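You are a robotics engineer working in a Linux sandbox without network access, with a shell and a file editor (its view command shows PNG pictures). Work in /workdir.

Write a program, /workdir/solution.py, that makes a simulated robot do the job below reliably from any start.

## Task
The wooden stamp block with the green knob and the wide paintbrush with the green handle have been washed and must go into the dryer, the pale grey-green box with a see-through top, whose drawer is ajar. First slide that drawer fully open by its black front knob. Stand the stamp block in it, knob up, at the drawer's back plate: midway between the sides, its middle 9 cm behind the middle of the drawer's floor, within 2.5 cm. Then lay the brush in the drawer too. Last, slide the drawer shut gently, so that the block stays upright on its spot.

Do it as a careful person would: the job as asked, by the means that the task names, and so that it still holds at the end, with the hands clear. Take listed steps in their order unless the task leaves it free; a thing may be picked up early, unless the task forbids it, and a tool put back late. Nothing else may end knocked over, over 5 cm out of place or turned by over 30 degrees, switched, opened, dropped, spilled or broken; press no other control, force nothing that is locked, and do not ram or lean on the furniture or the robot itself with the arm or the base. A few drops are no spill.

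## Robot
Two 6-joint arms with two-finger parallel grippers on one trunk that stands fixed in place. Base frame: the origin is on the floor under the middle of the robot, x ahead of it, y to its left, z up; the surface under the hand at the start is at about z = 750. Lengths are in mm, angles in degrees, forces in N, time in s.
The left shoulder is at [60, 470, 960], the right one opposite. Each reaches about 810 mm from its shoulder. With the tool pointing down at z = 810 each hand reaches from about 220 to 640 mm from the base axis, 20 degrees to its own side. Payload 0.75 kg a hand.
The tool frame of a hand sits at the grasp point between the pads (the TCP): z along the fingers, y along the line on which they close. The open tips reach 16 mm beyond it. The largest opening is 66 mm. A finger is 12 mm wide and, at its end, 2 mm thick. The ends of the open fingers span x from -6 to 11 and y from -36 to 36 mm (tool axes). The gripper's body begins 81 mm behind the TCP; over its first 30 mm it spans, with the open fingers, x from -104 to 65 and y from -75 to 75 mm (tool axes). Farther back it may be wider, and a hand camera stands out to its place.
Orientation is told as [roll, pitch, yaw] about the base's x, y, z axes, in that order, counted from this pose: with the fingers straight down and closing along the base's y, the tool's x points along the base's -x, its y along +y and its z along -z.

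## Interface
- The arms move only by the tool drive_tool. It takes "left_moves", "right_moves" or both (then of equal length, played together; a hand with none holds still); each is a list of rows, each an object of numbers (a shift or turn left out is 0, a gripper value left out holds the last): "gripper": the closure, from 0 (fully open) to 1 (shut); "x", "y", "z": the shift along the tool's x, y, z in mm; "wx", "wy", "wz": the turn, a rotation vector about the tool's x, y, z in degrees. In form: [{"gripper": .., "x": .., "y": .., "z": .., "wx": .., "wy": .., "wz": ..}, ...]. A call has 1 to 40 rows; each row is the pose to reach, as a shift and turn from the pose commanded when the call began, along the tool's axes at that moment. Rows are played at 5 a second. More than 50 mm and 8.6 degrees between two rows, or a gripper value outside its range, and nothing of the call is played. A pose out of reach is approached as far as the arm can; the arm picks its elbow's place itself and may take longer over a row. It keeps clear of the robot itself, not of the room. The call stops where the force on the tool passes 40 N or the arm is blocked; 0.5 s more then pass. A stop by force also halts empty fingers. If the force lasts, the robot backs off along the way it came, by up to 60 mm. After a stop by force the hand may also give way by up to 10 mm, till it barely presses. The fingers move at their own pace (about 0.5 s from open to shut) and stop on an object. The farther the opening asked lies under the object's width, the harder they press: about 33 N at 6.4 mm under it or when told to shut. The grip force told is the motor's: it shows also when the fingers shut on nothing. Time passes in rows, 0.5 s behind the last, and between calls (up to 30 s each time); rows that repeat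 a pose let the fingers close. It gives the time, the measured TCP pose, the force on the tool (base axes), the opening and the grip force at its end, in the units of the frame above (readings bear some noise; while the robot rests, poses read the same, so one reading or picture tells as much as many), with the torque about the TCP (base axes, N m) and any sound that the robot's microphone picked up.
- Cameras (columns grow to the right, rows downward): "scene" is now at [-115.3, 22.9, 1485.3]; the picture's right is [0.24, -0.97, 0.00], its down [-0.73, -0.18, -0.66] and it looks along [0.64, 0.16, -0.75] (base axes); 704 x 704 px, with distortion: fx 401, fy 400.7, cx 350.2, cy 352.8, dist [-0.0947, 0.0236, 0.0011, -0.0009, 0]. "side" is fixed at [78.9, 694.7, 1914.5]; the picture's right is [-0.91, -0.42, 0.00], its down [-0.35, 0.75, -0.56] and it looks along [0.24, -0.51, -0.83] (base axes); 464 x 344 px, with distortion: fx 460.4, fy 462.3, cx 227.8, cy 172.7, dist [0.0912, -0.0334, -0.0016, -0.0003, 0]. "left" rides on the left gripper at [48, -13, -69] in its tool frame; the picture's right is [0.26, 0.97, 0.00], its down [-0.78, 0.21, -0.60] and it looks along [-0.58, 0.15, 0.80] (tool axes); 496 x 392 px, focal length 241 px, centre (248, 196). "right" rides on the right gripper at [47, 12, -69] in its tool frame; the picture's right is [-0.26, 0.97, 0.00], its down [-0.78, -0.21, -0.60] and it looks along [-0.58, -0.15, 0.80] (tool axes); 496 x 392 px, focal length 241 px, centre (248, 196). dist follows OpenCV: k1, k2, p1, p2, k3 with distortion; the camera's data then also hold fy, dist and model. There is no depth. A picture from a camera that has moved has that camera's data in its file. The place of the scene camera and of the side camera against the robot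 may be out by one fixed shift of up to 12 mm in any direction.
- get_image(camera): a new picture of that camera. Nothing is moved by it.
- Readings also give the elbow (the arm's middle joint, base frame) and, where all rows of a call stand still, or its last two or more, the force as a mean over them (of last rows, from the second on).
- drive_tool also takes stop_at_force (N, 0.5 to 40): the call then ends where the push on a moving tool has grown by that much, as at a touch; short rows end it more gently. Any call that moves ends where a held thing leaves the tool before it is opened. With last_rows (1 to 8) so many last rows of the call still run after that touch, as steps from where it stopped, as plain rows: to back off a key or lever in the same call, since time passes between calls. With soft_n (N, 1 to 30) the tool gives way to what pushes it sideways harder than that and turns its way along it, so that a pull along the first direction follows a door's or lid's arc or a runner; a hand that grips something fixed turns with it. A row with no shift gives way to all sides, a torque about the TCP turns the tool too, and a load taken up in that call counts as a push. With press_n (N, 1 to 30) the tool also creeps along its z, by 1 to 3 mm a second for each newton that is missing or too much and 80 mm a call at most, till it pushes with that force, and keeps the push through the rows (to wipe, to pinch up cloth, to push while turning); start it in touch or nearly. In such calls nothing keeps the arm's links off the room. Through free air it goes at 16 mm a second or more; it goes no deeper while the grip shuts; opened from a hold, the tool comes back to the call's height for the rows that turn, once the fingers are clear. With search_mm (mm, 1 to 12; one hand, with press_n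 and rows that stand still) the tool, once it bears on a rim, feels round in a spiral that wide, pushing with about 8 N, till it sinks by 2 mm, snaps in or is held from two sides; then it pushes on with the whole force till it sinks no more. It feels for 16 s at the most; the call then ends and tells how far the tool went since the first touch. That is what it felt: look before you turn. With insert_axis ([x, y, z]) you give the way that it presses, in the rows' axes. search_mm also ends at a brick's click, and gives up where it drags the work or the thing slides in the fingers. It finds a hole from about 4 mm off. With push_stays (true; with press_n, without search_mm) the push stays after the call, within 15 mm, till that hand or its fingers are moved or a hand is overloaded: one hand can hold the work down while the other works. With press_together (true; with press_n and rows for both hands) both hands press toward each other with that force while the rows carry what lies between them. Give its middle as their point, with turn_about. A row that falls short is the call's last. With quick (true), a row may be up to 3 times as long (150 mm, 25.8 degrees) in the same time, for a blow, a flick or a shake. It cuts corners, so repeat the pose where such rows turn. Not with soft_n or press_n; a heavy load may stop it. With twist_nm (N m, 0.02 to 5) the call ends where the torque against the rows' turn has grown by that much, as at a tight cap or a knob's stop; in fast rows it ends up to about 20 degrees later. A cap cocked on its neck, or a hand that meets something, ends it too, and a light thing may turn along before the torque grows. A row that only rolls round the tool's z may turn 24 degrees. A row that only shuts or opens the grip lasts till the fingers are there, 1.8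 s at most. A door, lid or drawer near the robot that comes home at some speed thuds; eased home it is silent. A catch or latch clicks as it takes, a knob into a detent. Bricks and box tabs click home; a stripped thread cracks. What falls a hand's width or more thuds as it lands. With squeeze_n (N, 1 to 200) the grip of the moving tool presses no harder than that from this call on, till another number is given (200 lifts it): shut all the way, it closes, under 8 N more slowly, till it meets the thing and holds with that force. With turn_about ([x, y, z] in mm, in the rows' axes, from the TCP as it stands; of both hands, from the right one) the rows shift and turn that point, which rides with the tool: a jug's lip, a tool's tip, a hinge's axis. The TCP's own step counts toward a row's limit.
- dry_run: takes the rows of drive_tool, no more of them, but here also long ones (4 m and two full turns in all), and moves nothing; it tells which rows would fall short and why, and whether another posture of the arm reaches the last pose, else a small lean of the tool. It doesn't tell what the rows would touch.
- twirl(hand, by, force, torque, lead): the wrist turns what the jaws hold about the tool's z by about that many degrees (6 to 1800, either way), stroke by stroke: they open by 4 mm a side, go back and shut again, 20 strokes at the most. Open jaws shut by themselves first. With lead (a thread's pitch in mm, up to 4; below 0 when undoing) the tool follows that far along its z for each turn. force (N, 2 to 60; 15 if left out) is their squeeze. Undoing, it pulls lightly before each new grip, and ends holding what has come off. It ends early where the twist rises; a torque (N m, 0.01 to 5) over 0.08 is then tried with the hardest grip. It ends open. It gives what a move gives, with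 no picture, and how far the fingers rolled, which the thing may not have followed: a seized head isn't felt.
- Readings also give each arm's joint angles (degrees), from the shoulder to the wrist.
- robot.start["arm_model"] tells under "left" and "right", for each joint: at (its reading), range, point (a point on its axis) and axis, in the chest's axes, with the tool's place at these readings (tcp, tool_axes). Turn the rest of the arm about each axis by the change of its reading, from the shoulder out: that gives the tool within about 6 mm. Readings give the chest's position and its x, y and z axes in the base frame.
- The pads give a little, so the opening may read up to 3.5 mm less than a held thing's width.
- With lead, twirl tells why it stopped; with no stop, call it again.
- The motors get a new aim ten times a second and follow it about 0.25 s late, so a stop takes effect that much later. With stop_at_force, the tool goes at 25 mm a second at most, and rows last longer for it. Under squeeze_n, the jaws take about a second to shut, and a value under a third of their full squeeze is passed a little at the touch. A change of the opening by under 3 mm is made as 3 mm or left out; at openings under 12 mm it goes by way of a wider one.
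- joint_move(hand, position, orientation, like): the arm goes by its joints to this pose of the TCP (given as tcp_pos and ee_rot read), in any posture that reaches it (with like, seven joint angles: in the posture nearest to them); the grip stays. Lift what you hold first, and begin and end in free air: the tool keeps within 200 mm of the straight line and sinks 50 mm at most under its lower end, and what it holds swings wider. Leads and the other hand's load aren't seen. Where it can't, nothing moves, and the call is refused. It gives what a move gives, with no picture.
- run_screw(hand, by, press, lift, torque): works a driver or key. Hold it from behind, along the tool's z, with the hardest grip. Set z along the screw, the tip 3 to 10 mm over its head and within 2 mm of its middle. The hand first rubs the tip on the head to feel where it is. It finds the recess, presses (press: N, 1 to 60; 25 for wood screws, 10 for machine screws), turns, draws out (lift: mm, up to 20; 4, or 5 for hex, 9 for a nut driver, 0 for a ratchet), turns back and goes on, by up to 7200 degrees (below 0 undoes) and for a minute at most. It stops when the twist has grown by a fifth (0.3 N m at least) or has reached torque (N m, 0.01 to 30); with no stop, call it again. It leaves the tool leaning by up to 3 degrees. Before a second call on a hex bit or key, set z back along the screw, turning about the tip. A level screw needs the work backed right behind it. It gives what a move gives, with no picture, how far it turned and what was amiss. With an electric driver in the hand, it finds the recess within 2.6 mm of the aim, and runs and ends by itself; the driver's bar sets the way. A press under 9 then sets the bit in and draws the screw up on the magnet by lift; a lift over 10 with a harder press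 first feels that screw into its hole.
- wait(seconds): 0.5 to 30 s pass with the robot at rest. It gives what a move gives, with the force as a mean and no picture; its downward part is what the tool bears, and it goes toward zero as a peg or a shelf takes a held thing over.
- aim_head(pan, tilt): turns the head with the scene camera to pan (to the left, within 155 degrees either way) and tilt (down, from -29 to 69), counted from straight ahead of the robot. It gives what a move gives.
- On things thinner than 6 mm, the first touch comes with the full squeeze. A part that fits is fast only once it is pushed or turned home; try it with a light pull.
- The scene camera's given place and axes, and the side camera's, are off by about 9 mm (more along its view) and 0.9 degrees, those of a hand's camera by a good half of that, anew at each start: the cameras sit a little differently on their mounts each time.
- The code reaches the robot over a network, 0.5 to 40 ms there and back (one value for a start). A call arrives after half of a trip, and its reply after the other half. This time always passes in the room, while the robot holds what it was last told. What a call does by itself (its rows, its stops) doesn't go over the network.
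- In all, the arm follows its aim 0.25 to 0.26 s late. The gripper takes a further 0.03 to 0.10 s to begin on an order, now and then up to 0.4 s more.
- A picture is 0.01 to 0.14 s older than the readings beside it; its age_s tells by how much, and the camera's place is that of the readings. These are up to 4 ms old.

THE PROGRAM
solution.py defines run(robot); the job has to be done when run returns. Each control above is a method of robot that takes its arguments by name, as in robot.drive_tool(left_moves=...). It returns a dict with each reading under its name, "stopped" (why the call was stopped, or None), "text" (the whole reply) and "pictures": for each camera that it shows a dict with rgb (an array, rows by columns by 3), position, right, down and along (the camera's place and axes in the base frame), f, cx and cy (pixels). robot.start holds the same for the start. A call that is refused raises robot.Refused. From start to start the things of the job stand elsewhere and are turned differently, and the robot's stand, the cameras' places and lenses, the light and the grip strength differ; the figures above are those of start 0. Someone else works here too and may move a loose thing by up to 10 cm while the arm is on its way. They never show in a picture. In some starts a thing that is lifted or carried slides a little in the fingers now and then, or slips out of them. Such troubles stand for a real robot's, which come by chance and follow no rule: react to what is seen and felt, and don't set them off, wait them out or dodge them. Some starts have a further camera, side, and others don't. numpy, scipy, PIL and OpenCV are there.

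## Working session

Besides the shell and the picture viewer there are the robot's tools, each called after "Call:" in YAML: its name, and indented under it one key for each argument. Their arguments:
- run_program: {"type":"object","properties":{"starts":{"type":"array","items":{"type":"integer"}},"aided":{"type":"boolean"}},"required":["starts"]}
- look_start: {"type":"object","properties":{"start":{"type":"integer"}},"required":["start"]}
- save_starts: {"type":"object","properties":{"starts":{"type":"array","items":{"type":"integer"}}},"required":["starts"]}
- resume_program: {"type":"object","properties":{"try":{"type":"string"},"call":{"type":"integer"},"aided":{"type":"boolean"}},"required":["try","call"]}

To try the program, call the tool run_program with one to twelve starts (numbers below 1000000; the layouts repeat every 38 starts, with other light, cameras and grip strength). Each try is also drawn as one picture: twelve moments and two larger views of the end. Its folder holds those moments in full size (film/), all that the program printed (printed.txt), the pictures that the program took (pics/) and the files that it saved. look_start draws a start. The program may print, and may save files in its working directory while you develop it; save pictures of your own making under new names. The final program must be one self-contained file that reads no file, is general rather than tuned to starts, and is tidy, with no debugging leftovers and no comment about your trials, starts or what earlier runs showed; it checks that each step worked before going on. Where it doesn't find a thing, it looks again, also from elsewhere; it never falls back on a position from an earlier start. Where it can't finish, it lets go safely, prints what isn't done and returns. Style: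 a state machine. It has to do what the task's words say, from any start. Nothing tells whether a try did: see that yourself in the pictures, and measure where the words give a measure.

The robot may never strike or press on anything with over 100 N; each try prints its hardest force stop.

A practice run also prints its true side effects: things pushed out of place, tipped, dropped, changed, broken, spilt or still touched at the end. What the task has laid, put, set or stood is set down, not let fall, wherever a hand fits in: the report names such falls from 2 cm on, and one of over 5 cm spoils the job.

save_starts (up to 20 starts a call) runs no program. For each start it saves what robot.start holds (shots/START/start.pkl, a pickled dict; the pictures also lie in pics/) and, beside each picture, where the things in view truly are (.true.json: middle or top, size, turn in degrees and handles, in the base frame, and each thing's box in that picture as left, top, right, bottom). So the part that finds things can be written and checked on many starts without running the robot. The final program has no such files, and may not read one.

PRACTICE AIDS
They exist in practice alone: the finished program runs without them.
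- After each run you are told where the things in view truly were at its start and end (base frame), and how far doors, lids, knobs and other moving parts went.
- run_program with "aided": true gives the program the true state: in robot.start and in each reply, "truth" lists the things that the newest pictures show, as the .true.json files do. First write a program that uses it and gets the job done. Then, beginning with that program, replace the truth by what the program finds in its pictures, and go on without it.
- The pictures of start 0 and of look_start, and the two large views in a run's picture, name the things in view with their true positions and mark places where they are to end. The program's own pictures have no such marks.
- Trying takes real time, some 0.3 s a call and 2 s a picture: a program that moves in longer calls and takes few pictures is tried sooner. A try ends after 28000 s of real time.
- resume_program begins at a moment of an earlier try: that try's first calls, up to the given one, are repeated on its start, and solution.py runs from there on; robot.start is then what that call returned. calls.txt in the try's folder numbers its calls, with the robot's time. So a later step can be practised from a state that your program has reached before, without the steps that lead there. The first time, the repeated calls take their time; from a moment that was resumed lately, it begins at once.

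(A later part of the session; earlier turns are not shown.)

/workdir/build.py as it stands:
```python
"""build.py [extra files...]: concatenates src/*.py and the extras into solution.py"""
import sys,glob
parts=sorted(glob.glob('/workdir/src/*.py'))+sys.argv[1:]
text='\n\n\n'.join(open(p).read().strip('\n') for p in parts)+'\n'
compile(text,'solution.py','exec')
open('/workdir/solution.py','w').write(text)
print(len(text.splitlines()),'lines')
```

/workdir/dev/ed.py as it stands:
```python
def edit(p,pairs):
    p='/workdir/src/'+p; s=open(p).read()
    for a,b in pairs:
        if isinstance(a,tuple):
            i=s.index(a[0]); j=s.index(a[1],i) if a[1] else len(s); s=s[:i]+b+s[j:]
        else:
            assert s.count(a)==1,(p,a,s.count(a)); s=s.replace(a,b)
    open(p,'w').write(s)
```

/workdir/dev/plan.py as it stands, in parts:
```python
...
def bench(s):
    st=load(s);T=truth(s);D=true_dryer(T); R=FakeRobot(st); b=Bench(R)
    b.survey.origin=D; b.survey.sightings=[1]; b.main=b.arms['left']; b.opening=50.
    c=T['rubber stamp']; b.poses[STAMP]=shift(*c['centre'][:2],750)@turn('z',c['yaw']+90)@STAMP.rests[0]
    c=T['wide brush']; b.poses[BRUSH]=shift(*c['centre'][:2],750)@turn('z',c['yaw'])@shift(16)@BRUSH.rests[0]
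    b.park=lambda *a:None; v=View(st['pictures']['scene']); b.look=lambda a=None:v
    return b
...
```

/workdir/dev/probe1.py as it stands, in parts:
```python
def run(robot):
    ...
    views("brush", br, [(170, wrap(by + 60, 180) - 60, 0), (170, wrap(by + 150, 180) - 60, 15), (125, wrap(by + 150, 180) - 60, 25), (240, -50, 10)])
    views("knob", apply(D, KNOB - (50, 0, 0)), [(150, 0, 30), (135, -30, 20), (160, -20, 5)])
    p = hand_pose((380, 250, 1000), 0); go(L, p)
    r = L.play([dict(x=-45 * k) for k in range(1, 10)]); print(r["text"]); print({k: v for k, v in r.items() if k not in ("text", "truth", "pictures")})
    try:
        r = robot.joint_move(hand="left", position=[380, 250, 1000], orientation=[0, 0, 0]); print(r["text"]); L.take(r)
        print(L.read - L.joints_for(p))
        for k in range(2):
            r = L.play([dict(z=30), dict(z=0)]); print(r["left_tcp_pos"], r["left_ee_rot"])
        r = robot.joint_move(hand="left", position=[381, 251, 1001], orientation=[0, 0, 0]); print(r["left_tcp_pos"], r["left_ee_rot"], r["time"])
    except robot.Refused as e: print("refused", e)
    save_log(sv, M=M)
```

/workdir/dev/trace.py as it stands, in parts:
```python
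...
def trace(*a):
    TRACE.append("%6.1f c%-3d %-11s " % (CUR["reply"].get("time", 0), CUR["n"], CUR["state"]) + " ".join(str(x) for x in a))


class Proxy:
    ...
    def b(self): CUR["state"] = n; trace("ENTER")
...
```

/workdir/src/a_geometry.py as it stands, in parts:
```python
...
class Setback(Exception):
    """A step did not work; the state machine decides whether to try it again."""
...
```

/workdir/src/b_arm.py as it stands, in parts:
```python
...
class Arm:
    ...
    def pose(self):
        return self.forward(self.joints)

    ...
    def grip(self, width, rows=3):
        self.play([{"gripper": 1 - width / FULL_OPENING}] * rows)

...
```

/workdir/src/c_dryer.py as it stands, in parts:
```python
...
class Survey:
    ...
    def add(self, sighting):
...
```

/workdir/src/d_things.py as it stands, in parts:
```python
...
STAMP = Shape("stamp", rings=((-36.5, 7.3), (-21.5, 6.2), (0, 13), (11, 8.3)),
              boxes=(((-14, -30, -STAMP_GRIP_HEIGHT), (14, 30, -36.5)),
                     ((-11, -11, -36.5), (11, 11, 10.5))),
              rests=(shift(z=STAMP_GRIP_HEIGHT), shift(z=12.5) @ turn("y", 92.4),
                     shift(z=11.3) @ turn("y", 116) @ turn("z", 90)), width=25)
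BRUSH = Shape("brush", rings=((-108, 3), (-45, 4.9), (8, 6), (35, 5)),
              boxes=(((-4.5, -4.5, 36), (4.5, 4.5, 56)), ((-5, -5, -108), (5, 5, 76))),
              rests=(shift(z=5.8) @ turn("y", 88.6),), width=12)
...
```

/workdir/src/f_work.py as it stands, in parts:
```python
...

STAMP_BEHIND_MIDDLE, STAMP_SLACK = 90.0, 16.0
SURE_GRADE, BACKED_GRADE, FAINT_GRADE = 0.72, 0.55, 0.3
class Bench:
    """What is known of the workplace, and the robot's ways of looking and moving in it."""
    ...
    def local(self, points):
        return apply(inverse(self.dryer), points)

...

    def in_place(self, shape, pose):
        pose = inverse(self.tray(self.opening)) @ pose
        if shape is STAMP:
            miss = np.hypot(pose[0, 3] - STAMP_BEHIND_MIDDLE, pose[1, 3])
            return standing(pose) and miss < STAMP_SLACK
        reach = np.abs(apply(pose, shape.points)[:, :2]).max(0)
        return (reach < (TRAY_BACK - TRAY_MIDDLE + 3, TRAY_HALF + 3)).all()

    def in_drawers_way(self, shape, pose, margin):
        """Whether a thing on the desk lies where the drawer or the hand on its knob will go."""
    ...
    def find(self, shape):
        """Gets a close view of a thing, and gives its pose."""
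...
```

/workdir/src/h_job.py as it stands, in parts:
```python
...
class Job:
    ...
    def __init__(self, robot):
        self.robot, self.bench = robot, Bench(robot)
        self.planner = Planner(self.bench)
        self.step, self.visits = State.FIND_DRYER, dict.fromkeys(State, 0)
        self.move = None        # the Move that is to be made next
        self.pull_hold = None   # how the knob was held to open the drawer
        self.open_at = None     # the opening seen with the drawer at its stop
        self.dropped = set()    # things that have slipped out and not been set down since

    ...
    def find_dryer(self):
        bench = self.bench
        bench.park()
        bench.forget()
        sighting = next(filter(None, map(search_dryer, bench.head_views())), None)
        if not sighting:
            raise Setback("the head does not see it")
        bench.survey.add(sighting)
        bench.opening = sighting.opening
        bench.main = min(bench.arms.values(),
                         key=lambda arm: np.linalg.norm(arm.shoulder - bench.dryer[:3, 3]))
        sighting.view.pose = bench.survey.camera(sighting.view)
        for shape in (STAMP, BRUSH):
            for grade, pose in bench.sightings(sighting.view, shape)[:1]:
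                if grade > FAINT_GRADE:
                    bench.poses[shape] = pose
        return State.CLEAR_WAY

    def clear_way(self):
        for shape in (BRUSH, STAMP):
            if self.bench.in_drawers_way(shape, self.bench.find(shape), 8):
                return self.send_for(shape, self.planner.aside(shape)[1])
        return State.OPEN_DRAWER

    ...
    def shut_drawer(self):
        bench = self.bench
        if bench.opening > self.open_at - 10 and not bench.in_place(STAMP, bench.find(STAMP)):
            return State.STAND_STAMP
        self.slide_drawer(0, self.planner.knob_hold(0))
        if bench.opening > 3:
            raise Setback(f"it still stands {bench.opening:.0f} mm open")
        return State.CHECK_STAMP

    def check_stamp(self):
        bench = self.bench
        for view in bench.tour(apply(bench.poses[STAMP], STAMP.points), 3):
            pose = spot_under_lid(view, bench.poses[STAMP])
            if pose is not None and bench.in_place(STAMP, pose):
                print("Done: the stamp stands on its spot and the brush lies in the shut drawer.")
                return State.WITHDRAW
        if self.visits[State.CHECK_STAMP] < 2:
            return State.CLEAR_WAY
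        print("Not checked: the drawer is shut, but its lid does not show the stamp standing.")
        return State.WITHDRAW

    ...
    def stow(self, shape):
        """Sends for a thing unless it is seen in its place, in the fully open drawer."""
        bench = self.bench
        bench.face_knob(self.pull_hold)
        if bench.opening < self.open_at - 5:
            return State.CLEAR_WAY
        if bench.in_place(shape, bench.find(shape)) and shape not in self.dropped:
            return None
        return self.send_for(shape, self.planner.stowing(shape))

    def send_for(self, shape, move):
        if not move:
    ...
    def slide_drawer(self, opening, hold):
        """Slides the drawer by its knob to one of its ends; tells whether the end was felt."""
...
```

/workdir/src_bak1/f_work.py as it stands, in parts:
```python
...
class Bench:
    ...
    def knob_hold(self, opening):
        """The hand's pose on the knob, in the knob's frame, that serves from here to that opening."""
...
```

View /workdir/v/a.png

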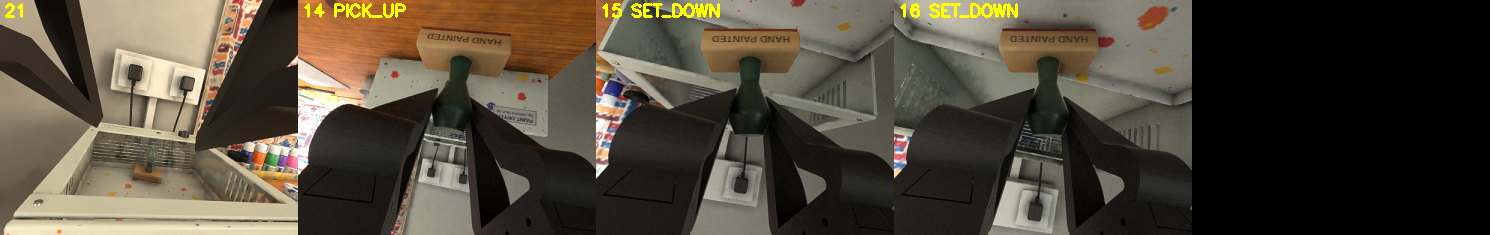

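```bash
cd /workdir/dev && python3 - <<'EOF'
from ed import edit
edit('f_work.py',[('def in_place(self, shape, pose):','def in_place(self, shape, pose, slack=STAMP_SLACK):'),
('miss < STAMP_SLACK','miss < slack'),
('STAMP_BEHIND_MIDDLE, STAMP_SLACK = 90.0, 16.0','STAMP_BEHIND_MIDDLE = 90.0\nSTAMP_SLACK, STAMP_LIMIT = 16.0, 25.0   # how far off it is left standing, and may be at most')])
edit('h_job.py',[('bench.in_place(STAMP, pose):','bench.in_place(STAMP, pose, STAMP_LIMIT):'),
('''        self.slide_drawer(0, self.planner.knob_hold(0))
        if bench.opening > 3:''','''        stopped = self.slide_drawer(0, self.planner.knob_hold(0))
        if bench.opening > (6 if stopped else 3):'''),
('''        for shape in (BRUSH, STAMP):
            if self.bench.in_drawers_way(shape, self.bench.find(shape), 8):''','''        bench = self.bench
        for shape in (BRUSH, STAMP):
            if shape not in self.stowed and bench.in_drawers_way(shape, bench.find(shape), 8):'''),
('''        self.dropped = set() ''','''        self.stowed = set()     # things that have been seen in their places
        self.dropped = set() '''),
('''        if bench.in_place(shape, bench.find(shape)) and shape not in self.dropped:
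            return None
''','''        if bench.in_place(shape, bench.find(shape)) and shape not in self.dropped:
            self.stowed.add(shape)
            return None
        self.stowed.discard(shape)
''')])
EOF
cat > drop.py <<'EOF'
_DROP = dict(left={"stamp", "brush"})
_travel0 = Bench.travel


def _drop(b, arm):
    trace("PRINT DROPPING", b.held.shape.name, b.local(arm.pose[:3, 3]))
    _DROP["left"].discard(b.held.shape.name)
    arm.grip(50, 4); arm.grip(0, 4)
    raise Setback("test drop")


def _travel(b, arm, target, pace=35.0):
    if b.held and b.held.shape.name in _DROP["left"]:
        rng = np.random.default_rng(int(abs(b.robot.start["left_tcp_pos"][0] * 10 + b.robot.start["right_ft_force"][1] * 1000)) + len(_DROP["left"]))
        part = rng.choice([0.0, 0.3, 0.45, 0.6, 0.75, 1.0])
        f0 = arm.follow
        def cut(path):
            del arm.follow
            if len(path) > 8:
                f0(path[:max(1, int(len(path) * part))]); _drop(b, arm)
            f0(path); arm.follow = cut
        arm.follow = cut
        _travel0(b, arm, target, pace)
        del arm.follow
        _drop(b, arm)
    _travel0(b, arm, target, pace)


Bench.travel = _travel
EOF
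cd .. && python3 build.py dev/trace.py dev/drop.py
```

```text
1828 lines
```

Call:
run_program:
  starts: [25,26,28,29,30,31]
  aided: true

```text
start 25: the program ran to its end; ended at 1202 s after 554 calls; force stops 0; side effects: stamp tipped; stamp on the floor; stamp was dropped, not set down; picture: runs/013_start25/film.png
truly, at the start (base frame, mm): dryer drawer middle [636.0, 135.0, 782.0], slid to 50.0 (shut 0.0, open 205.0); rubber stamp middle [285.0, 118.0, 783.0], turned -90.0 degrees; dryer tray top [682.0, 135.0, 765.0], turned -90.0 degrees; wide brush middle [314.0, -200.0, 756.0], turned 142.0 degrees; gesso cup middle [520.0, -70.0, 771.0], turned -90.0 degrees; gesso pump middle [659.0, -165.0, 923.0], slid to -0.0 (shut 0.0, open 13.0); mixing cup middle [620.0, -65.0, 771.0], turned -90.0 degrees; practice canvas board middle [535.0, -295.0, 752.0], turned -86.0 degrees; gesso bottle middle [670.0, -165.0, 820.0], turned -90.0 degrees
truly, at the end (base frame, mm): dryer drawer middle [481.0, 136.0, 782.0], slid to 205.0 (shut 0.0, open 205.0); rubber stamp middle [893.0, 306.0, 14.0], turned 107.0 degrees; dryer tray top [527.0, 136.0, 765.0], turned -90.0 degrees; wide brush middle [314.0, -200.0, 756.0], turned 142.0 degrees; paint rag middle [292.0, -655.0, 751.0], its own corners [[200.0, -589.0, 751.0], [230.0, -747.0, 753.0], [384.0, -722.0, 753.0], [359.0, -564.0, 751.0]], 100% lying open; wheel head middle [535.0, -480.0, 789.0], turned to -0.0 degrees (shut 0.0, open 360.0); banding wheel middle [535.0, -480.0, 765.0], turned -90.0 degrees; half-done ring painting middle [490.0, -685.0, 752.0], turned -96.0 degrees
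truly, parts that move: dryer drawer slides from 0 (shut) to 205 (open) mm: 50 at the start, 50 to 205 on the way, 205 at the end; gesso pump slides from 0 (shut) to 13 (open) mm: -0 at the start, -0 to -0 on the way, -0 at the end; wheel head turns from 0 (shut) to 360 (open) degrees: -0 at the start, -0 to -0 on the way, -0 at the end; mixer power button slides from 0 (shut) to 2 (open) mm: -0 at the start, -0 to -0 on the way, -0 at the end; dryer dial turns from 0 (shut) to 180 (open) degrees: 0 at the start, 0 to 0 on the way, 0 at the end; mixer cup slides from 0 (shut) to 4 (open) mm: -0 at the start, -0 to -0 on the way, -0 at the end; dryer fan turns from 0 (shut) to 360 (open) degrees: 0 at the start, 0 to 0 on the way, -0 at the end; mixer counterweight turns from 0 (shut) to 360 (open) degrees: 0 at the start, 0 to 0 on the way, 0 at the end
Could not set a thing down: test drop
Could not stand the stamp at the back plate: the stamp is not to be found
Could not stand the stamp at the back plate: the stamp is not to be found
Could not stand the stamp at the back plate: the stamp is not to be found
Could not stand the stamp at the back plate: the stamp is not to be found
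Could not stand the stamp at the back plate: the stamp is not to be found
Could not stand the stamp at the back plate: the stamp is not to be found
Could not stand the stamp at the back plate: the stamp is not to be found
Could not stand the stamp at the back plate: the stamp is not to be found
Could not stand the stamp at the back plate: the stamp is not to be found
Could not stand the stamp at the back plate: the stamp is not to be found
Could not stand the stamp at the back plate: the stamp is not to be found
Could not stand the stamp at the back plate: the stamp is not to be found
Could not stand the stamp at the back plate: the stamp is not to be found
Not done: stand the stamp at the back plate; lay the brush in the drawer; slide the drawer shut; see that the stamp still stands; take the hands clear

start 26: the program ran to its end; ended at 1133 s after 514 calls; force stops 0; side effects: stamp tipped; stamp was dropped, not set down; rubber stamp was let fall 14 cm into its place; picture: runs/013_start26/film.png
truly, at the start (base frame, mm): dryer drawer middle [637.0, 185.0, 782.0], slid to 50.0 (shut 0.0, open 205.0); rubber stamp middle [327.0, 220.0, 783.0], turned -90.0 degrees; dryer tray top [682.0, 185.0, 765.0], turned -90.0 degrees; wide brush middle [326.0, 93.0, 756.0], turned -151.0 degrees; gesso cup middle [520.0, -20.0, 771.0], turned -90.0 degrees; gesso pump middle [659.0, -115.0, 923.0], slid to -0.0 (shut 0.0, open 13.0); mixing cup middle [620.0, -15.0, 771.0], turned -90.0 degrees; gesso bottle middle [670.0, -115.0, 820.0], turned -90.0 degrees; practice canvas board middle [535.0, -245.0, 752.0], turned -86.0 degrees
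truly, at the end (base frame, mm): dryer drawer middle [481.0, 186.0, 782.0], slid to 204.8 (shut 0.0, open 205.0); rubber stamp middle [600.0, 88.0, 783.0], turned 86.0 degrees; dryer tray top [527.0, 186.0, 765.0], turned -90.0 degrees; wide brush middle [253.0, 140.0, 756.0], turned -90.0 degrees; paint rag middle [292.0, -605.0, 751.0], its own corners [[200.0, -539.0, 751.0], [230.0, -697.0, 753.0], [384.0, -672.0, 753.0], [359.0, -514.0, 751.0]], 100% lying open; wheel head middle [535.0, -430.0, 789.0], turned to -0.0 degrees (shut 0.0, open 360.0); half-done ring painting middle [490.0, -635.0, 752.0], turned -96.0 degrees; banding wheel middle [535.0, -430.0, 765.0], turned -90.0 degrees
truly, parts that move: dryer drawer slides from 0 (shut) to 205 (open) mm: 50 at the start, 49.9 to 205 on the way, 204.8 at the end; gesso pump slides from 0 (shut) to 13 (open) mm: -0 at the start, -0 to -0 on the way, -0 at the end; wheel head turns from 0 (shut) to 360 (open) degrees: -0 at the start, -0 to -0 on the way, -0 at the end; mixer power button slides from 0 (shut) to 2 (open) mm: -0 at the start, -0 to -0 on the way, -0 at the end; mixer cup slides from 0 (shut) to 4 (open) mm: -0 at the start, -0 to -0 on the way, -0 at the end; mixer counterweight turns from 0 (shut) to 360 (open) degrees: 0 at the start, 0 to 0 on the way, 0 at the end; dryer dial turns from 0 (shut) to 180 (open) degrees: 0 at the start, 0 to 0 on the way, 0 at the end; dryer fan turns from 0 (shut) to 360 (open) degrees: 0 at the start, -0.2 to 0 on the way, -0.2 at the end
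Could not set a thing down: test drop
Could not set a thing down: test drop
Could not stand the stamp at the back plate: no hand can take the stamp where it lies
Could not stand the stamp at the back plate: no hand can take the stamp where it lies
Could not stand the stamp at the back plate: no hand can take the stamp where it lies
Could not stand the stamp at the back plate: no hand can take the stamp where it lies
Could not stand the stamp at the back plate: no hand can take the stamp where it lies
Could not stand the stamp at the back plate: no hand can take the stamp where it lies
Could not stand the stamp at the back plate: no hand can take the stamp where it lies
Could not stand the stamp at the back plate: the stamp is not to be found
Could not stand the stamp at the back plate: no hand can take the stamp where it lies
Could not stand the stamp at the back plate: no hand can take the stamp where it lies
Could not stand the stamp at the back plate: no hand can take the stamp where it lies
Could not stand the stamp at the back plate: no hand can take the stamp where it lies
Could not stand the stamp at the back plate: no hand can take the stamp where it lies
Not done: stand the stamp at the back plate; lay the brush in the drawer; slide the drawer shut; see that the stamp still stands; take the hands clear

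start 28: the program ran to its end; ended at 695 s after 158 calls; force stops 0; side effects: stamp tipped; stamp was dropped, not set down; rubber stamp was let fall 10 cm into its place; picture: runs/013_start28/film.png
truly, at the start (base frame, mm): dryer drawer middle [586.0, 185.0, 782.0], slid to 50.0 (shut 0.0, open 205.0); rubber stamp middle [283.0, 208.0, 783.0], turned -90.0 degrees; dryer tray top [632.0, 185.0, 765.0], turned -90.0 degrees; wide brush middle [306.0, -180.0, 756.0], turned 86.0 degrees; gesso cup middle [470.0, -20.0, 771.0], turned -90.0 degrees; gesso pump middle [609.0, -115.0, 923.0], slid to -0.0 (shut 0.0, open 13.0); mixing cup middle [570.0, -15.0, 771.0], turned -90.0 degrees; practice canvas board middle [485.0, -245.0, 752.0], turned -86.0 degrees; gesso bottle middle [620.0, -115.0, 820.0], turned -90.0 degrees
truly, at the end (base frame, mm): dryer drawer middle [432.0, 185.0, 782.0], slid to 204.4 (shut 0.0, open 205.0); rubber stamp middle [331.0, 205.0, 780.0], turned -80.0 degrees; dryer tray top [478.0, 185.0, 765.0], turned -90.0 degrees; wide brush middle [306.0, -180.0, 756.0], turned 86.0 degrees; paint rag middle [242.0, -605.0, 751.0], its own corners [[150.0, -539.0, 751.0], [180.0, -697.0, 753.0], [334.0, -672.0, 753.0], [309.0, -514.0, 751.0]], 100% lying open; wheel head middle [485.0, -430.0, 789.0], turned to -0.0 degrees (shut 0.0, open 360.0); half-done ring painting middle [440.0, -635.0, 752.0], turned -96.0 degrees
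truly, parts that move: dryer drawer slides from 0 (shut) to 205 (open) mm: 50 at the start, 49.2 to 205 on the way, 204.4 at the end; gesso pump slides from 0 (shut) to 13 (open) mm: -0 at the start, -0 to -0 on the way, -0 at the end; wheel head turns from 0 (shut) to 360 (open) degrees: -0 at the start, -0 to -0 on the way, -0 at the end; mixer power button slides from 0 (shut) to 2 (open) mm: -0 at the start, -0 to -0 on the way, -0 at the end; mixer cup slides from 0 (shut) to 4 (open) mm: -0 at the start, -0 to -0 on the way, -0 at the end; dryer dial turns from 0 (shut) to 180 (open) degrees: 0 at the start, 0 to 0 on the way, 0 at the end; dryer fan turns from 0 (shut) to 360 (open) degrees: 0 at the start, 0 to 0 on the way, 0 at the end
Could not set a thing down: test drop
Could not stand the stamp at the back plate: the drawer's knob is not to be seen
Could not clear the drawer's way: no hand can take the stamp where it lies
Could not clear the drawer's way: no hand can take the stamp where it lies
Could not clear the drawer's way: no hand can take the stamp where it lies
Could not clear the drawer's way: no hand can take the stamp where it lies
Could not clear the drawer's way: no hand can take the stamp where it lies
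Could not clear the drawer's way: no hand can take the stamp where it lies
Could not clear the drawer's way: no hand can take the stamp where it lies
Could not clear the drawer's way: no hand can take the stamp where it lies
Could not clear the drawer's way: no hand can take the stamp where it lies
Could not clear the drawer's way: no hand can take the stamp where it lies
Could not clear the drawer's way: no hand can take the stamp where it lies
Could not clear the drawer's way: no hand can take the stamp where it lies
Could not clear the drawer's way: no hand can take the stamp where it lies
Not done: clear the drawer's way; slide the drawer open; stand the stamp at the back plate; lay the brush in the drawer; slide the drawer shut; see th

start 29: the program ran to its end; ended at 1103 s after 551 calls; force stops 0; side effects: stamp on the floor; stamp was dropped, not set down; picture: runs/013_start29/film.png
truly, at the start (base frame, mm): dryer drawer middle [637.0, 135.0, 782.0], slid to 50.0 (shut 0.0, open 205.0); rubber stamp middle [283.0, 111.0, 783.0], turned -90.0 degrees; dryer tray top [682.0, 135.0, 765.0], turned -90.0 degrees; wide brush middle [356.0, -104.0, 756.0], turned 89.0 degrees; gesso cup middle [520.0, -70.0, 771.0], turned -90.0 degrees; gesso pump middle [659.0, -165.0, 923.0], slid to -0.0 (shut 0.0, open 13.0); mixing cup middle [620.0, -65.0, 771.0], turned -90.0 degrees; gesso bottle middle [670.0, -165.0, 820.0], turned -90.0 degrees; practice canvas board middle [535.0, -295.0, 752.0], turned -86.0 degrees
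truly, at the end (base frame, mm): dryer drawer middle [482.0, 136.0, 782.0], slid to 204.6 (shut 0.0, open 205.0); rubber stamp middle [570.0, 1133.0, 33.0], turned 90.0 degrees; dryer tray top [527.0, 136.0, 765.0], turned -90.0 degrees; wide brush middle [356.0, -104.0, 756.0], turned 89.0 degrees; paint rag middle [292.0, -655.0, 751.0], its own corners [[200.0, -589.0, 751.0], [230.0, -747.0, 753.0], [384.0, -722.0, 753.0], [359.0, -564.0, 751.0]], 100% lying open; wheel head middle [535.0, -480.0, 789.0], turned to -0.0 degrees (shut 0.0, open 360.0); banding wheel middle [535.0, -480.0, 765.0], turned -90.0 degrees; half-done ring painting middle [490.0, -685.0, 752.0], turned -96.0 degrees
truly, parts that move: dryer drawer slides from 0 (shut) to 205 (open) mm: 50 at the start, 50 to 205 on the way, 204.6 at the end; gesso pump slides from 0 (shut) to 13 (open) mm: -0 at the start, -0 to -0 on the way, -0 at the end; wheel head turns from 0 (shut) to 360 (open) degrees: -0 at the start, -0 to -0 on the way, -0 at the end; mixer power button slides from 0 (shut) to 2 (open) mm: -0 at the start, -0 to -0 on the way, -0 at the end; dryer dial turns from 0 (shut) to 180 (open) degrees: 0 at the start, 0 to 0 on the way, 0 at the end; dryer fan turns from 0 (shut) to 360 (open) degrees: 0 at the start, 0 to 0 on the way, -0 at the end; mixer cup slides from 0 (shut) to 4 (open) mm: -0 at the start, -0 to -0 on the way, -0 at the end; mixer counterweight turns from 0 (shut) to 360 (open) degrees: 0 at the start, 0 to 0 on the way, 0 at the end
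Could not set a thing down: test drop
Could not stand the stamp at the back plate: the stamp is not to be found
Could not stand the stamp at the back plate: the stamp is not to be found
Could not stand the stamp at the back plate: the stamp is not to be found
Could not stand the stamp at the back plate: the stamp is not to be found
Could not stand the stamp at the back plate: the stamp is not to be found
Could not stand the stamp at the back plate: the stamp is not to be found
Could not stand the stamp at the back plate: the stamp is not to be found
Could not stand the stamp at the back plate: the stamp is not to be found
Could not stand the stamp at the back plate: the stamp is not to be found
Could not stand the stamp at the back plate: the stamp is not to be found
Could not stand the stamp at the back plate: the stamp is not to be found
Could not stand the stamp at the back plate: the stamp is not to be found
Could not stand the stamp at the back plate: the stamp is not to be found
Not done: stand the stamp at the back plate; lay the brush in the drawer; slide the drawer shut; see that the stamp still stands; take the hands clear

start 30: the program ran to its end; ended at 430 s after 233 calls; force stops 0; side effects: none; picture: runs/013_start30/film.png
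truly, at the start (base frame, mm): dryer drawer middle [686.0, 135.0, 782.0], slid to 50.0 (shut 0.0, open 205.0); rubber stamp middle [337.0, 106.0, 783.0], turned -90.0 degrees; dryer tray top [732.0, 135.0, 765.0], turned -90.0 degrees; wide brush middle [505.0, 35.0, 756.0], turned 165.0 degrees; gesso cup middle [570.0, -70.0, 771.0], turned -90.0 degrees; gesso pump middle [709.0, -165.0, 923.0], slid to -0.0 (shut 0.0, open 13.0); mixing cup middle [670.0, -65.0, 771.0], turned -90.0 degrees; practice canvas board middle [585.0, -295.0, 752.0], turned -86.0 degrees; gesso bottle middle [720.0, -165.0, 820.0], turned -90.0 degrees
truly, at the end (base frame, mm): dryer drawer middle [736.0, 135.0, 782.0], slid to 0.1 (shut 0.0, open 205.0); rubber stamp middle [861.0, 137.0, 800.0], turned -101.0 degrees; dryer tray top [781.0, 135.0, 765.0], turned -90.0 degrees; wide brush middle [766.0, 139.0, 773.0], turned 91.0 degrees; paint rag middle [342.0, -655.0, 751.0], its own corners [[250.0, -589.0, 751.0], [280.0, -747.0, 753.0], [434.0, -722.0, 753.0], [409.0, -564.0, 751.0]], 100% lying open; wheel head middle [585.0, -480.0, 789.0], turned to -0.0 degrees (shut 0.0, open 360.0)
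truly, parts that move: dryer drawer slides from 0 (shut) to 205 (open) mm: 50 at the start, 0.1 to 205 on the way, 0.1 at the end; gesso pump slides from 0 (shut) to 13 (open) mm: -0 at the start, -0 to -0 on the way, -0 at the end; wheel head turns from 0 (shut) to 360 (open) degrees: -0 at the start, -0 to -0 on the way, -0 at the end; mixer power button slides from 0 (shut) to 2 (open) mm: -0 at the start, -0 to -0 on the way, -0 at the end; mixer cup slides from 0 (shut) to 4 (open) mm: -0 at the start, -0 to -0 on the way, -0 at the end; mixer counterweight turns from 0 (shut) to 360 (open) degrees: 0 at the start, 0 to 0 on the way, 0 at the end; dryer fan turns from 0 (shut) to 360 (open) degrees: 0 at the start, -0.1 to 0 on the way, -0.1 at the end; dryer dial turns from 0 (shut) to 180 (open) degrees: 0 at the start, 0 to 0 on the way, 0 at the end
Could not set a thing down: test drop
Could not set a thing down: test drop
Done: the stamp stands on its spot and the brush lies in the shut drawer.

start 31: the program ran to its end; ended at 297 s after 180 calls; force stops 0; side effects: brush wide was dropped, not set down; stamp was dropped, not set down; picture: runs/013_start31/film.png
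truly, at the start (base frame, mm): dryer drawer middle [637.0, 185.0, 782.0], slid to 50.0 (shut 0.0, open 205.0); rubber stamp middle [286.0, 202.0, 783.0], turned -90.0 degrees; dryer tray top [682.0, 185.0, 765.0], turned -90.0 degrees; wide brush middle [269.0, -99.0, 756.0], turned 35.0 degrees; gesso cup middle [520.0, -20.0, 771.0], turned -90.0 degrees; gesso pump middle [659.0, -115.0, 923.0], slid to -0.0 (shut 0.0, open 13.0); mixing cup middle [620.0, -15.0, 771.0], turned -90.0 degrees; practice canvas board middle [535.0, -245.0, 752.0], turned -86.0 degrees; gesso bottle middle [670.0, -115.0, 820.0], turned -90.0 degrees
truly, at the end (base frame, mm): dryer drawer middle [686.0, 185.0, 782.0], slid to -0.0 (shut 0.0, open 205.0); rubber stamp middle [812.0, 185.0, 800.0], turned 99.0 degrees; dryer tray top [732.0, 185.0, 765.0], turned -90.0 degrees; wide brush middle [689.0, 186.0, 773.0], turned 76.0 degrees; paint rag middle [292.0, -605.0, 751.0], its own corners [[200.0, -539.0, 751.0], [230.0, -697.0, 753.0], [384.0, -672.0, 753.0], [359.0, -514.0, 751.0]], 100% lying open; wheel head middle [535.0, -430.0, 789.0], turned to -0.0 degrees (shut 0.0, open 360.0); half-done ring painting middle [490.0, -635.0, 752.0], turned -96.0 degrees; banding wheel middle [535.0, -430.0, 765.0], turned -90.0 degrees
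truly, parts that move: dryer drawer slides from 0 (shut) to 205 (open) mm: 50 at the start, -0 to 205 on the way, -0 at the end; gesso pump slides from 0 (shut) to 13 (open) mm: -0 at the start, -0 to -0 on the way, -0 at the end; wheel head turns from 0 (shut) to 360 (open) degrees: -0 at the start, -0 to -0 on the way, -0 at the end; mixer power button slides from 0 (shut) to 2 (open) mm: -0 at the start, -0 to -0 on the way, -0 at the end; dryer dial turns from 0 (shut) to 180 (open) degrees: 0 at the start, 0 to 0 on the way, 0 at the end; dryer fan turns from 0 (shut) to 360 (open) degrees: 0 at the start, 0 to 0 on the way, -0 at the end; mixer cup slides from 0 (shut) to 4 (open) mm: -0 at the start, -0 to -0 on the way, -0 at the end; mixer counterweight turns from 0 (shut) to 360 (open) degrees: 0 at the start, 0 to 0 on the way, 0 at the end
Could not set a thing down: test drop
Could not set a thing down: test drop
Done: the stamp stands on its spot and the brush lies in the shut drawer.
```

```bash
cd /workdir && wc -l src/*.py && cat src/a_geometry.py src/b_arm.py
```

```text
  116 src/a_geometry.py
  227 src/b_arm.py
  307 src/c_dryer.py
  203 src/d_things.py
  139 src/e_room.py
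  295 src/f_work.py
  133 src/g_plan.py
  263 src/h_job.py
 1683 total
"""Stands the stamp and lays the brush in the dryer's drawer, then shuts it.

The head camera finds the dryer. A hand then looks at it from several postures, which gives the
dryer's place and the arm's own errors together. The stamp and the brush are found by fitting
their green parts to the hand camera's pictures. A state machine (Job) goes through the task's
steps; each step looks before it acts and after, and is entered again until its result is seen.

Lengths are in mm and angles in degrees; poses are 4 x 4 matrices in the robot's base frame.
"""

import copy
import enum
import functools
import itertools
from dataclasses import dataclass

import cv2
import numpy as np
from scipy.ndimage import binary_dilation, binary_fill_holes, map_coordinates
from scipy.optimize import minimize


class Setback(Exception):
    """A step did not work; the state machine decides whether to try it again."""


class DryerLost(Setback):
    """The dryer is not where it was found."""


# ---------------------------------------------------------------- geometry

UP = np.array([0.0, 0.0, 1.0])
TOOL_DOWN = np.diag([-1.0, 1.0, -1.0, 1.0])


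def shift(x=0.0, y=0.0, z=0.0):
    pose = np.eye(4)
    pose[:3, 3] = x, y, z
    return pose


def turn(axis, degrees):
    """A turn about the axis named 'x', 'y' or 'z'."""
    i, j = {"x": (1, 2), "y": (2, 0), "z": (0, 1)}[axis]
    cos, sin = np.cos(np.radians(degrees)), np.sin(np.radians(degrees))
    pose = np.eye(4)
    pose[i, i], pose[i, j], pose[j, i], pose[j, j] = cos, -sin, sin, cos
    return pose


def nudge(six):
    """The pose made of a shift (first three numbers) and a rotation vector."""
    pose = shift(*six[:3])
    pose[:3, :3] = cv2.Rodrigues(np.radians(np.array(six[3:], float)))[0]
    return pose


def inverse(pose):
    result = np.eye(4)
    result[:3, :3] = pose[:3, :3].T
    result[:3, 3] = -pose[:3, 3] @ pose[:3, :3]
    return result


def gap(start, end):
    """The six numbers for which start @ nudge(six) is end."""
    step = inverse(start) @ end
    r = step[:3, :3]
    axis = np.array([r[2, 1] - r[1, 2], r[0, 2] - r[2, 0], r[1, 0] - r[0, 1]]) / 2
    angle = np.arctan2(np.linalg.norm(axis), (np.trace(r) - 1) / 2)
    return np.r_[step[:3, 3], unit(axis) * np.degrees(angle)]


def apply(pose, points):
    return np.asarray(points, float) @ pose[:3, :3].T + pose[:3, 3]


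def unit(vectors):
    return vectors / (np.linalg.norm(vectors, axis=-1, keepdims=True) + 1e-12)


def heading(vector):
    return np.degrees(np.arctan2(vector[1], vector[0]))


def wrap(degrees, period=360):
    return (degrees + period / 2) % period - period / 2


def raised(pose, height):
    return shift(z=height) @ pose


def hand_pose(position, yaw, lean=0.0):
    """Fingers down, closing square to the heading yaw, tips leaning toward it."""
    return shift(*position) @ turn("z", yaw) @ turn("y", -lean) @ TOOL_DOWN


def solve(residuals, guess, soft=np.inf, rounds=4):
    """Gauss-Newton on residuals(x) -> (misfits, priors); misfits beyond soft count ever less.

    Returns x, the misfits and the information matrix.
    """
    x = np.array(guess, float)
    for _ in range(rounds):
        misfits, priors = residuals(x)
        values = np.r_[misfits, priors]
        slopes = np.array([np.concatenate(residuals(x + 0.01 * e)) - values
                           for e in np.eye(len(x))]) / 0.01
        weights = np.r_[1 / (1 + (misfits / soft) ** 2), np.ones(len(priors))]
        information = (slopes * weights) @ slopes.T
        x -= np.linalg.solve(information + 1e-9 * np.eye(len(x)), (slopes * weights) @ values)
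    return x, residuals(x)[0], information


# ---------------------------------------------------------------- the arms

UPPER_ARM = (59.5, 0.0, 300.0)
FOREARM = 300.0
WRIST_TO_TCP = 199.7
FINGER_TIP = 16.0
FULL_OPENING = 66.0
STAND_OFF = 75.0
JOINT_LOW = np.array([-165, -90, 16, -165, 12, -168])
JOINT_HIGH = np.array([165, 67, 165, 165, 120, 168])
HAND_CAMERAS = {
    "left": ((47.6, -12.5, -69.5), (0.256, 0.967, 0.0), (-0.577, 0.153, 0.802)),
    "right": ((47.6, 12.5, -70.0), (-0.256, 0.967, 0.0), (-0.577, -0.153, 0.802)),
}


def camera_pose(position, right, along):
    along = unit(np.array(along, float))
    down = unit(np.cross(along, right))
    pose = shift(*position)
    pose[:3, :3] = np.c_[np.cross(down, along), down, along]
    return pose


def finger_edges(width, backs):
    """Points so far behind the tips, by finger and by edge: inner back, inner front,
    outer front, outer back (the front is the camera's side)."""
    backs = np.array(backs, float)
    rear, front = -0.3 - 0.34 * backs, 9.45 + 0.214 * backs
    inner, outer = width / 2 - 0.3 + 0.09 * backs, width / 2 + 1.4 + 0.405 * backs
    return np.array([[np.c_[x, side * y, FINGER_TIP - backs]
                      for x, y in ((rear, inner), (front, inner), (front, outer), (rear, outer))]
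                     for side in (1, -1)])


class Arm:
    """One arm. Its poses are true ones: the survey keeps the joints' offsets up to date."""

    def __init__(self, robot, side):
        self.robot, self.side = robot, side
        self.mirror = 1 if side == "right" else -1
        self.shoulder = (np.array(robot.start["chest position"])
                         + robot.start["arm_model"][side]["point"][1])
        self.offsets = np.zeros(6)
        self.mount = camera_pose(*HAND_CAMERAS[side])
        self.take(robot.start)
        self.aim, self.aim_known = self.read, False

    def take(self, reply):
        self.read = np.delete(reply[self.side + "_joint angles"], 2)
        self.width = reply[self.side + "_width"]
        self.force = np.array(reply[self.side + "_ft_force"])
        self.clicked = "click" in str(reply.get("heard"))

    @property
    def joints(self):
        return self.read + self.offsets

    @property
    def pose(self):
        return self.forward(self.joints)

    def forward(self, joints):
        waist, shoulder, elbow, twist, wrist, roll = joints
        return (shift(*self.shoulder) @ turn("z", self.mirror * waist) @ turn("y", shoulder)
                @ shift(*UPPER_ARM) @ turn("y", elbow - 90) @ shift(FOREARM)
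                @ turn("x", self.mirror * twist) @ turn("y", wrist)
                @ turn("x", self.mirror * roll) @ shift(WRIST_TO_TCP) @ turn("y", 90))

    def joints_for(self, pose):
        """The elbow-up joint angles for a pose, whatever their range; None if too far."""
        wrist = pose[:3, 3] - WRIST_TO_TCP * pose[:3, 2] - self.shoulder
        upper, span = np.linalg.norm(UPPER_ARM), np.linalg.norm(wrist)
        if not 100 < span < upper + FOREARM - 1:
            return None
        rise = np.arcsin(wrist[2] / span)
        at_shoulder = np.arccos((upper ** 2 + span ** 2 - FOREARM ** 2) / (2 * upper * span))
        at_wrist = np.arccos((FOREARM ** 2 + span ** 2 - upper ** 2) / (2 * FOREARM * span))
        waist, dip = heading(wrist), np.degrees(at_wrist - rise)
        shoulder = np.degrees(np.arctan2(UPPER_ARM[2], UPPER_ARM[0]) - rise - at_shoulder)
        r = turn("y", -dip) @ turn("z", -waist) @ pose @ turn("y", -90)
        twist, bend, roll = np.degrees([np.arctan2(r[1, 0], -r[2, 0]),
                                        np.arccos(np.clip(r[0, 0], -1, 1)),
                                        np.arctan2(r[0, 1], r[0, 2])])
        return np.array([self.mirror * waist, shoulder, dip - shoulder + 90,
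                         self.mirror * twist, bend, self.mirror * roll])

    def posture(self, pose):
        joints = self.joints_for(pose)
        if joints is None:
            raise Setback(f"the {self.side} hand cannot reach that far")
        return joints

    def spare(self, pose):
        """How many degrees the tightest joint has left at a pose; below 0 out of reach."""
        joints = self.joints_for(pose)
        if joints is None:
            return -90.0
        read = joints - self.offsets
        return min((read - JOINT_LOW).min(), (JOINT_HIGH - read).min())

    def friction_band(self, read):
        """By how much the joints trail their aim when they have been rising and falling."""
        reach = np.hypot(*(apply(self.forward(read), (0, 0, -120)) - self.shoulder)[:2])
        return (np.array([-0.15, 0.0012 * reach - 0.3, -0.1, -0.15, -0.25, -0.2]),
                np.array([0.15, 0.0053 * reach, 0.85, 0.15, 0.25, 0.2]))

    def follow(self, path):
        """Runs through true joint angles, aiming ahead of each joint by its friction."""
        lag, before, aims = self.read - self.aim, self.read, []
        felt = lag if np.abs(path[-1] - self.joints).max() < 2.5 else np.zeros(6)
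        for read in np.array(path) - self.offsets:
            rising, falling = self.friction_band(read)
            lag = np.clip(lag - 3 * (read - before),
                          np.minimum(rising, felt), np.maximum(falling, felt))
            last = aims[-1] if aims else self.aim
            step = gap(self.forward(last), self.forward(read - lag))
            parts = 1 + int(max(np.linalg.norm(step[:3]) / 44, np.linalg.norm(step[3:]) / 7.5))
            aims.extend(np.linspace(last, read - lag, parts + 1)[1:])
            before = read
        while aims:
            start, rows = self.forward(self.aim), []
            while aims and len(rows) < 40:
                if np.linalg.norm(gap(start, self.forward(aims[0]))[3:]) > 150:
                    break
                self.aim = aims.pop(0)
                rows.append(row_to(start, self.forward(self.aim)))
            self.play(rows)

    def play(self, rows):
        reply = self.robot.drive_tool(**{self.side + "_moves": rows})
        self.take(reply)
        short = any("out of reach" in key for key in reply)
        if reply["stopped"] or short:
            self.aim, self.aim_known = self.read, False
            raise Setback(f"the {self.side} arm stopped: {reply['stopped'] or 'out of reach'}")

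    def renew_aim(self):
        """Rows count from the commanded pose, which only an absolute move makes known."""
        pose = self.forward(self.aim) @ TOOL_DOWN
        angles = np.degrees([np.arctan2(pose[2, 1], pose[2, 2]), -np.arcsin(pose[2, 0]),
                             np.arctan2(pose[1, 0], pose[0, 0])])
        self.take(self.robot.joint_move(hand=self.side, position=pose[:3, 3].tolist(),
                                        orientation=angles.tolist(),
                                        like=np.insert(self.read, 2, 0).tolist()))
        self.aim_known = True

    def line(self, target, pace=25.0):
        """A straight move that eases in and out; pace is its longest row in mm."""
        start = self.pose
        six = gap(start, target)
        rows = 1.5 * max(np.linalg.norm(six[:3]) / pace, np.linalg.norm(six[3:]) / (pace / 4))
        self.follow([self.posture(start @ nudge(six * part)) for part in eased(rows)])

    def sweep(self, target, hop=0.0, pace=35.0):
        """A move by the joints that eases in and out."""
        end = self.posture(target)
        rows = 1.5 * max(np.linalg.norm(target[:3, 3] - self.pose[:3, 3]) / pace,
                         np.abs(end - self.joints).max() / (pace / 5)) + 20 * hop / pace
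        self.follow(arc(self.joints, end, hop, eased(rows)))

    def settle(self, target):
        """Takes up what friction has left of a move."""
        for _ in range(3):
            if np.linalg.norm(self.pose[:3, 3] - target[:3, 3]) < 2.5:
                break
            self.line(target, 6)

    def feel(self, way, distance):
        """Goes on in short steps the way the hand has come; tells whether something stopped it.

        No joint turns back meanwhile, so friction adds nothing to the lag or to the force.
        """
        start, force, lead = self.pose, self.force, self.aim - self.joints
        for gone in np.arange(2.5, distance + 1, 2.5):
            if self.clicked:
                break
            self.aim_at(self.posture(shift(*way * gone) @ start) + lead)
            behind, push = gone - way @ (self.pose - start)[:3, 3], way @ (force - self.force)
            if behind + max(0, push) / 3 > 4.5:
                return True
        return self.clicked

    def touch_down(self, target):
        """Lowers the hand till it, or what it holds, bears on something; gives its height then."""
        self.line(raised(target, 5), 6)
        self.feel(-UP, 17.5)
        self.relax()
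        return self.pose[2, 3] - target[2, 3]

    def relax(self):
        """Stops pressing, so that the hand stays put when it lets go."""
        self.aim_at(self.read - np.clip(self.read - self.aim, *self.friction_band(self.read)))

    def aim_at(self, aim):
        self.play([row_to(self.forward(self.aim), self.forward(aim))])
        self.aim = aim

    def grip(self, width, rows=3):
        self.play([{"gripper": 1 - width / FULL_OPENING}] * rows)

    def holds(self, shape):
        return shape.width - 8 < self.width < shape.width + 5

    def back_off(self):
        """Draws the hand back along its fingers, as far as its reach allows, and opens it."""
        targets = [self.pose @ shift(z=-STAND_OFF * part) for part in (1, 0.7, 0.4)]
        for target in [target for target in targets if self.spare(target) > 0][:1]:
            self.line(target, 16)
        self.grip(FULL_OPENING)


def row_to(start, end):
    return dict(zip(("x", "y", "z", "wx", "wy", "wz"), gap(start, end).tolist()))


def arc(start, end, hop, parts):
    """Joint angles along a move in which the shoulder lifts the hand by hop degrees."""
    lift = np.outer(np.sqrt(np.abs(np.sin(np.pi * parts))), (0, -hop, 0, 0, 0, 0))
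    return start + np.outer(parts, end - start) + lift


def eased(rows):
    t = np.linspace(0, 1, max(2, int(np.ceil(rows))) + 1)[1:]
    return t * t * (3 - 2 * t)
```

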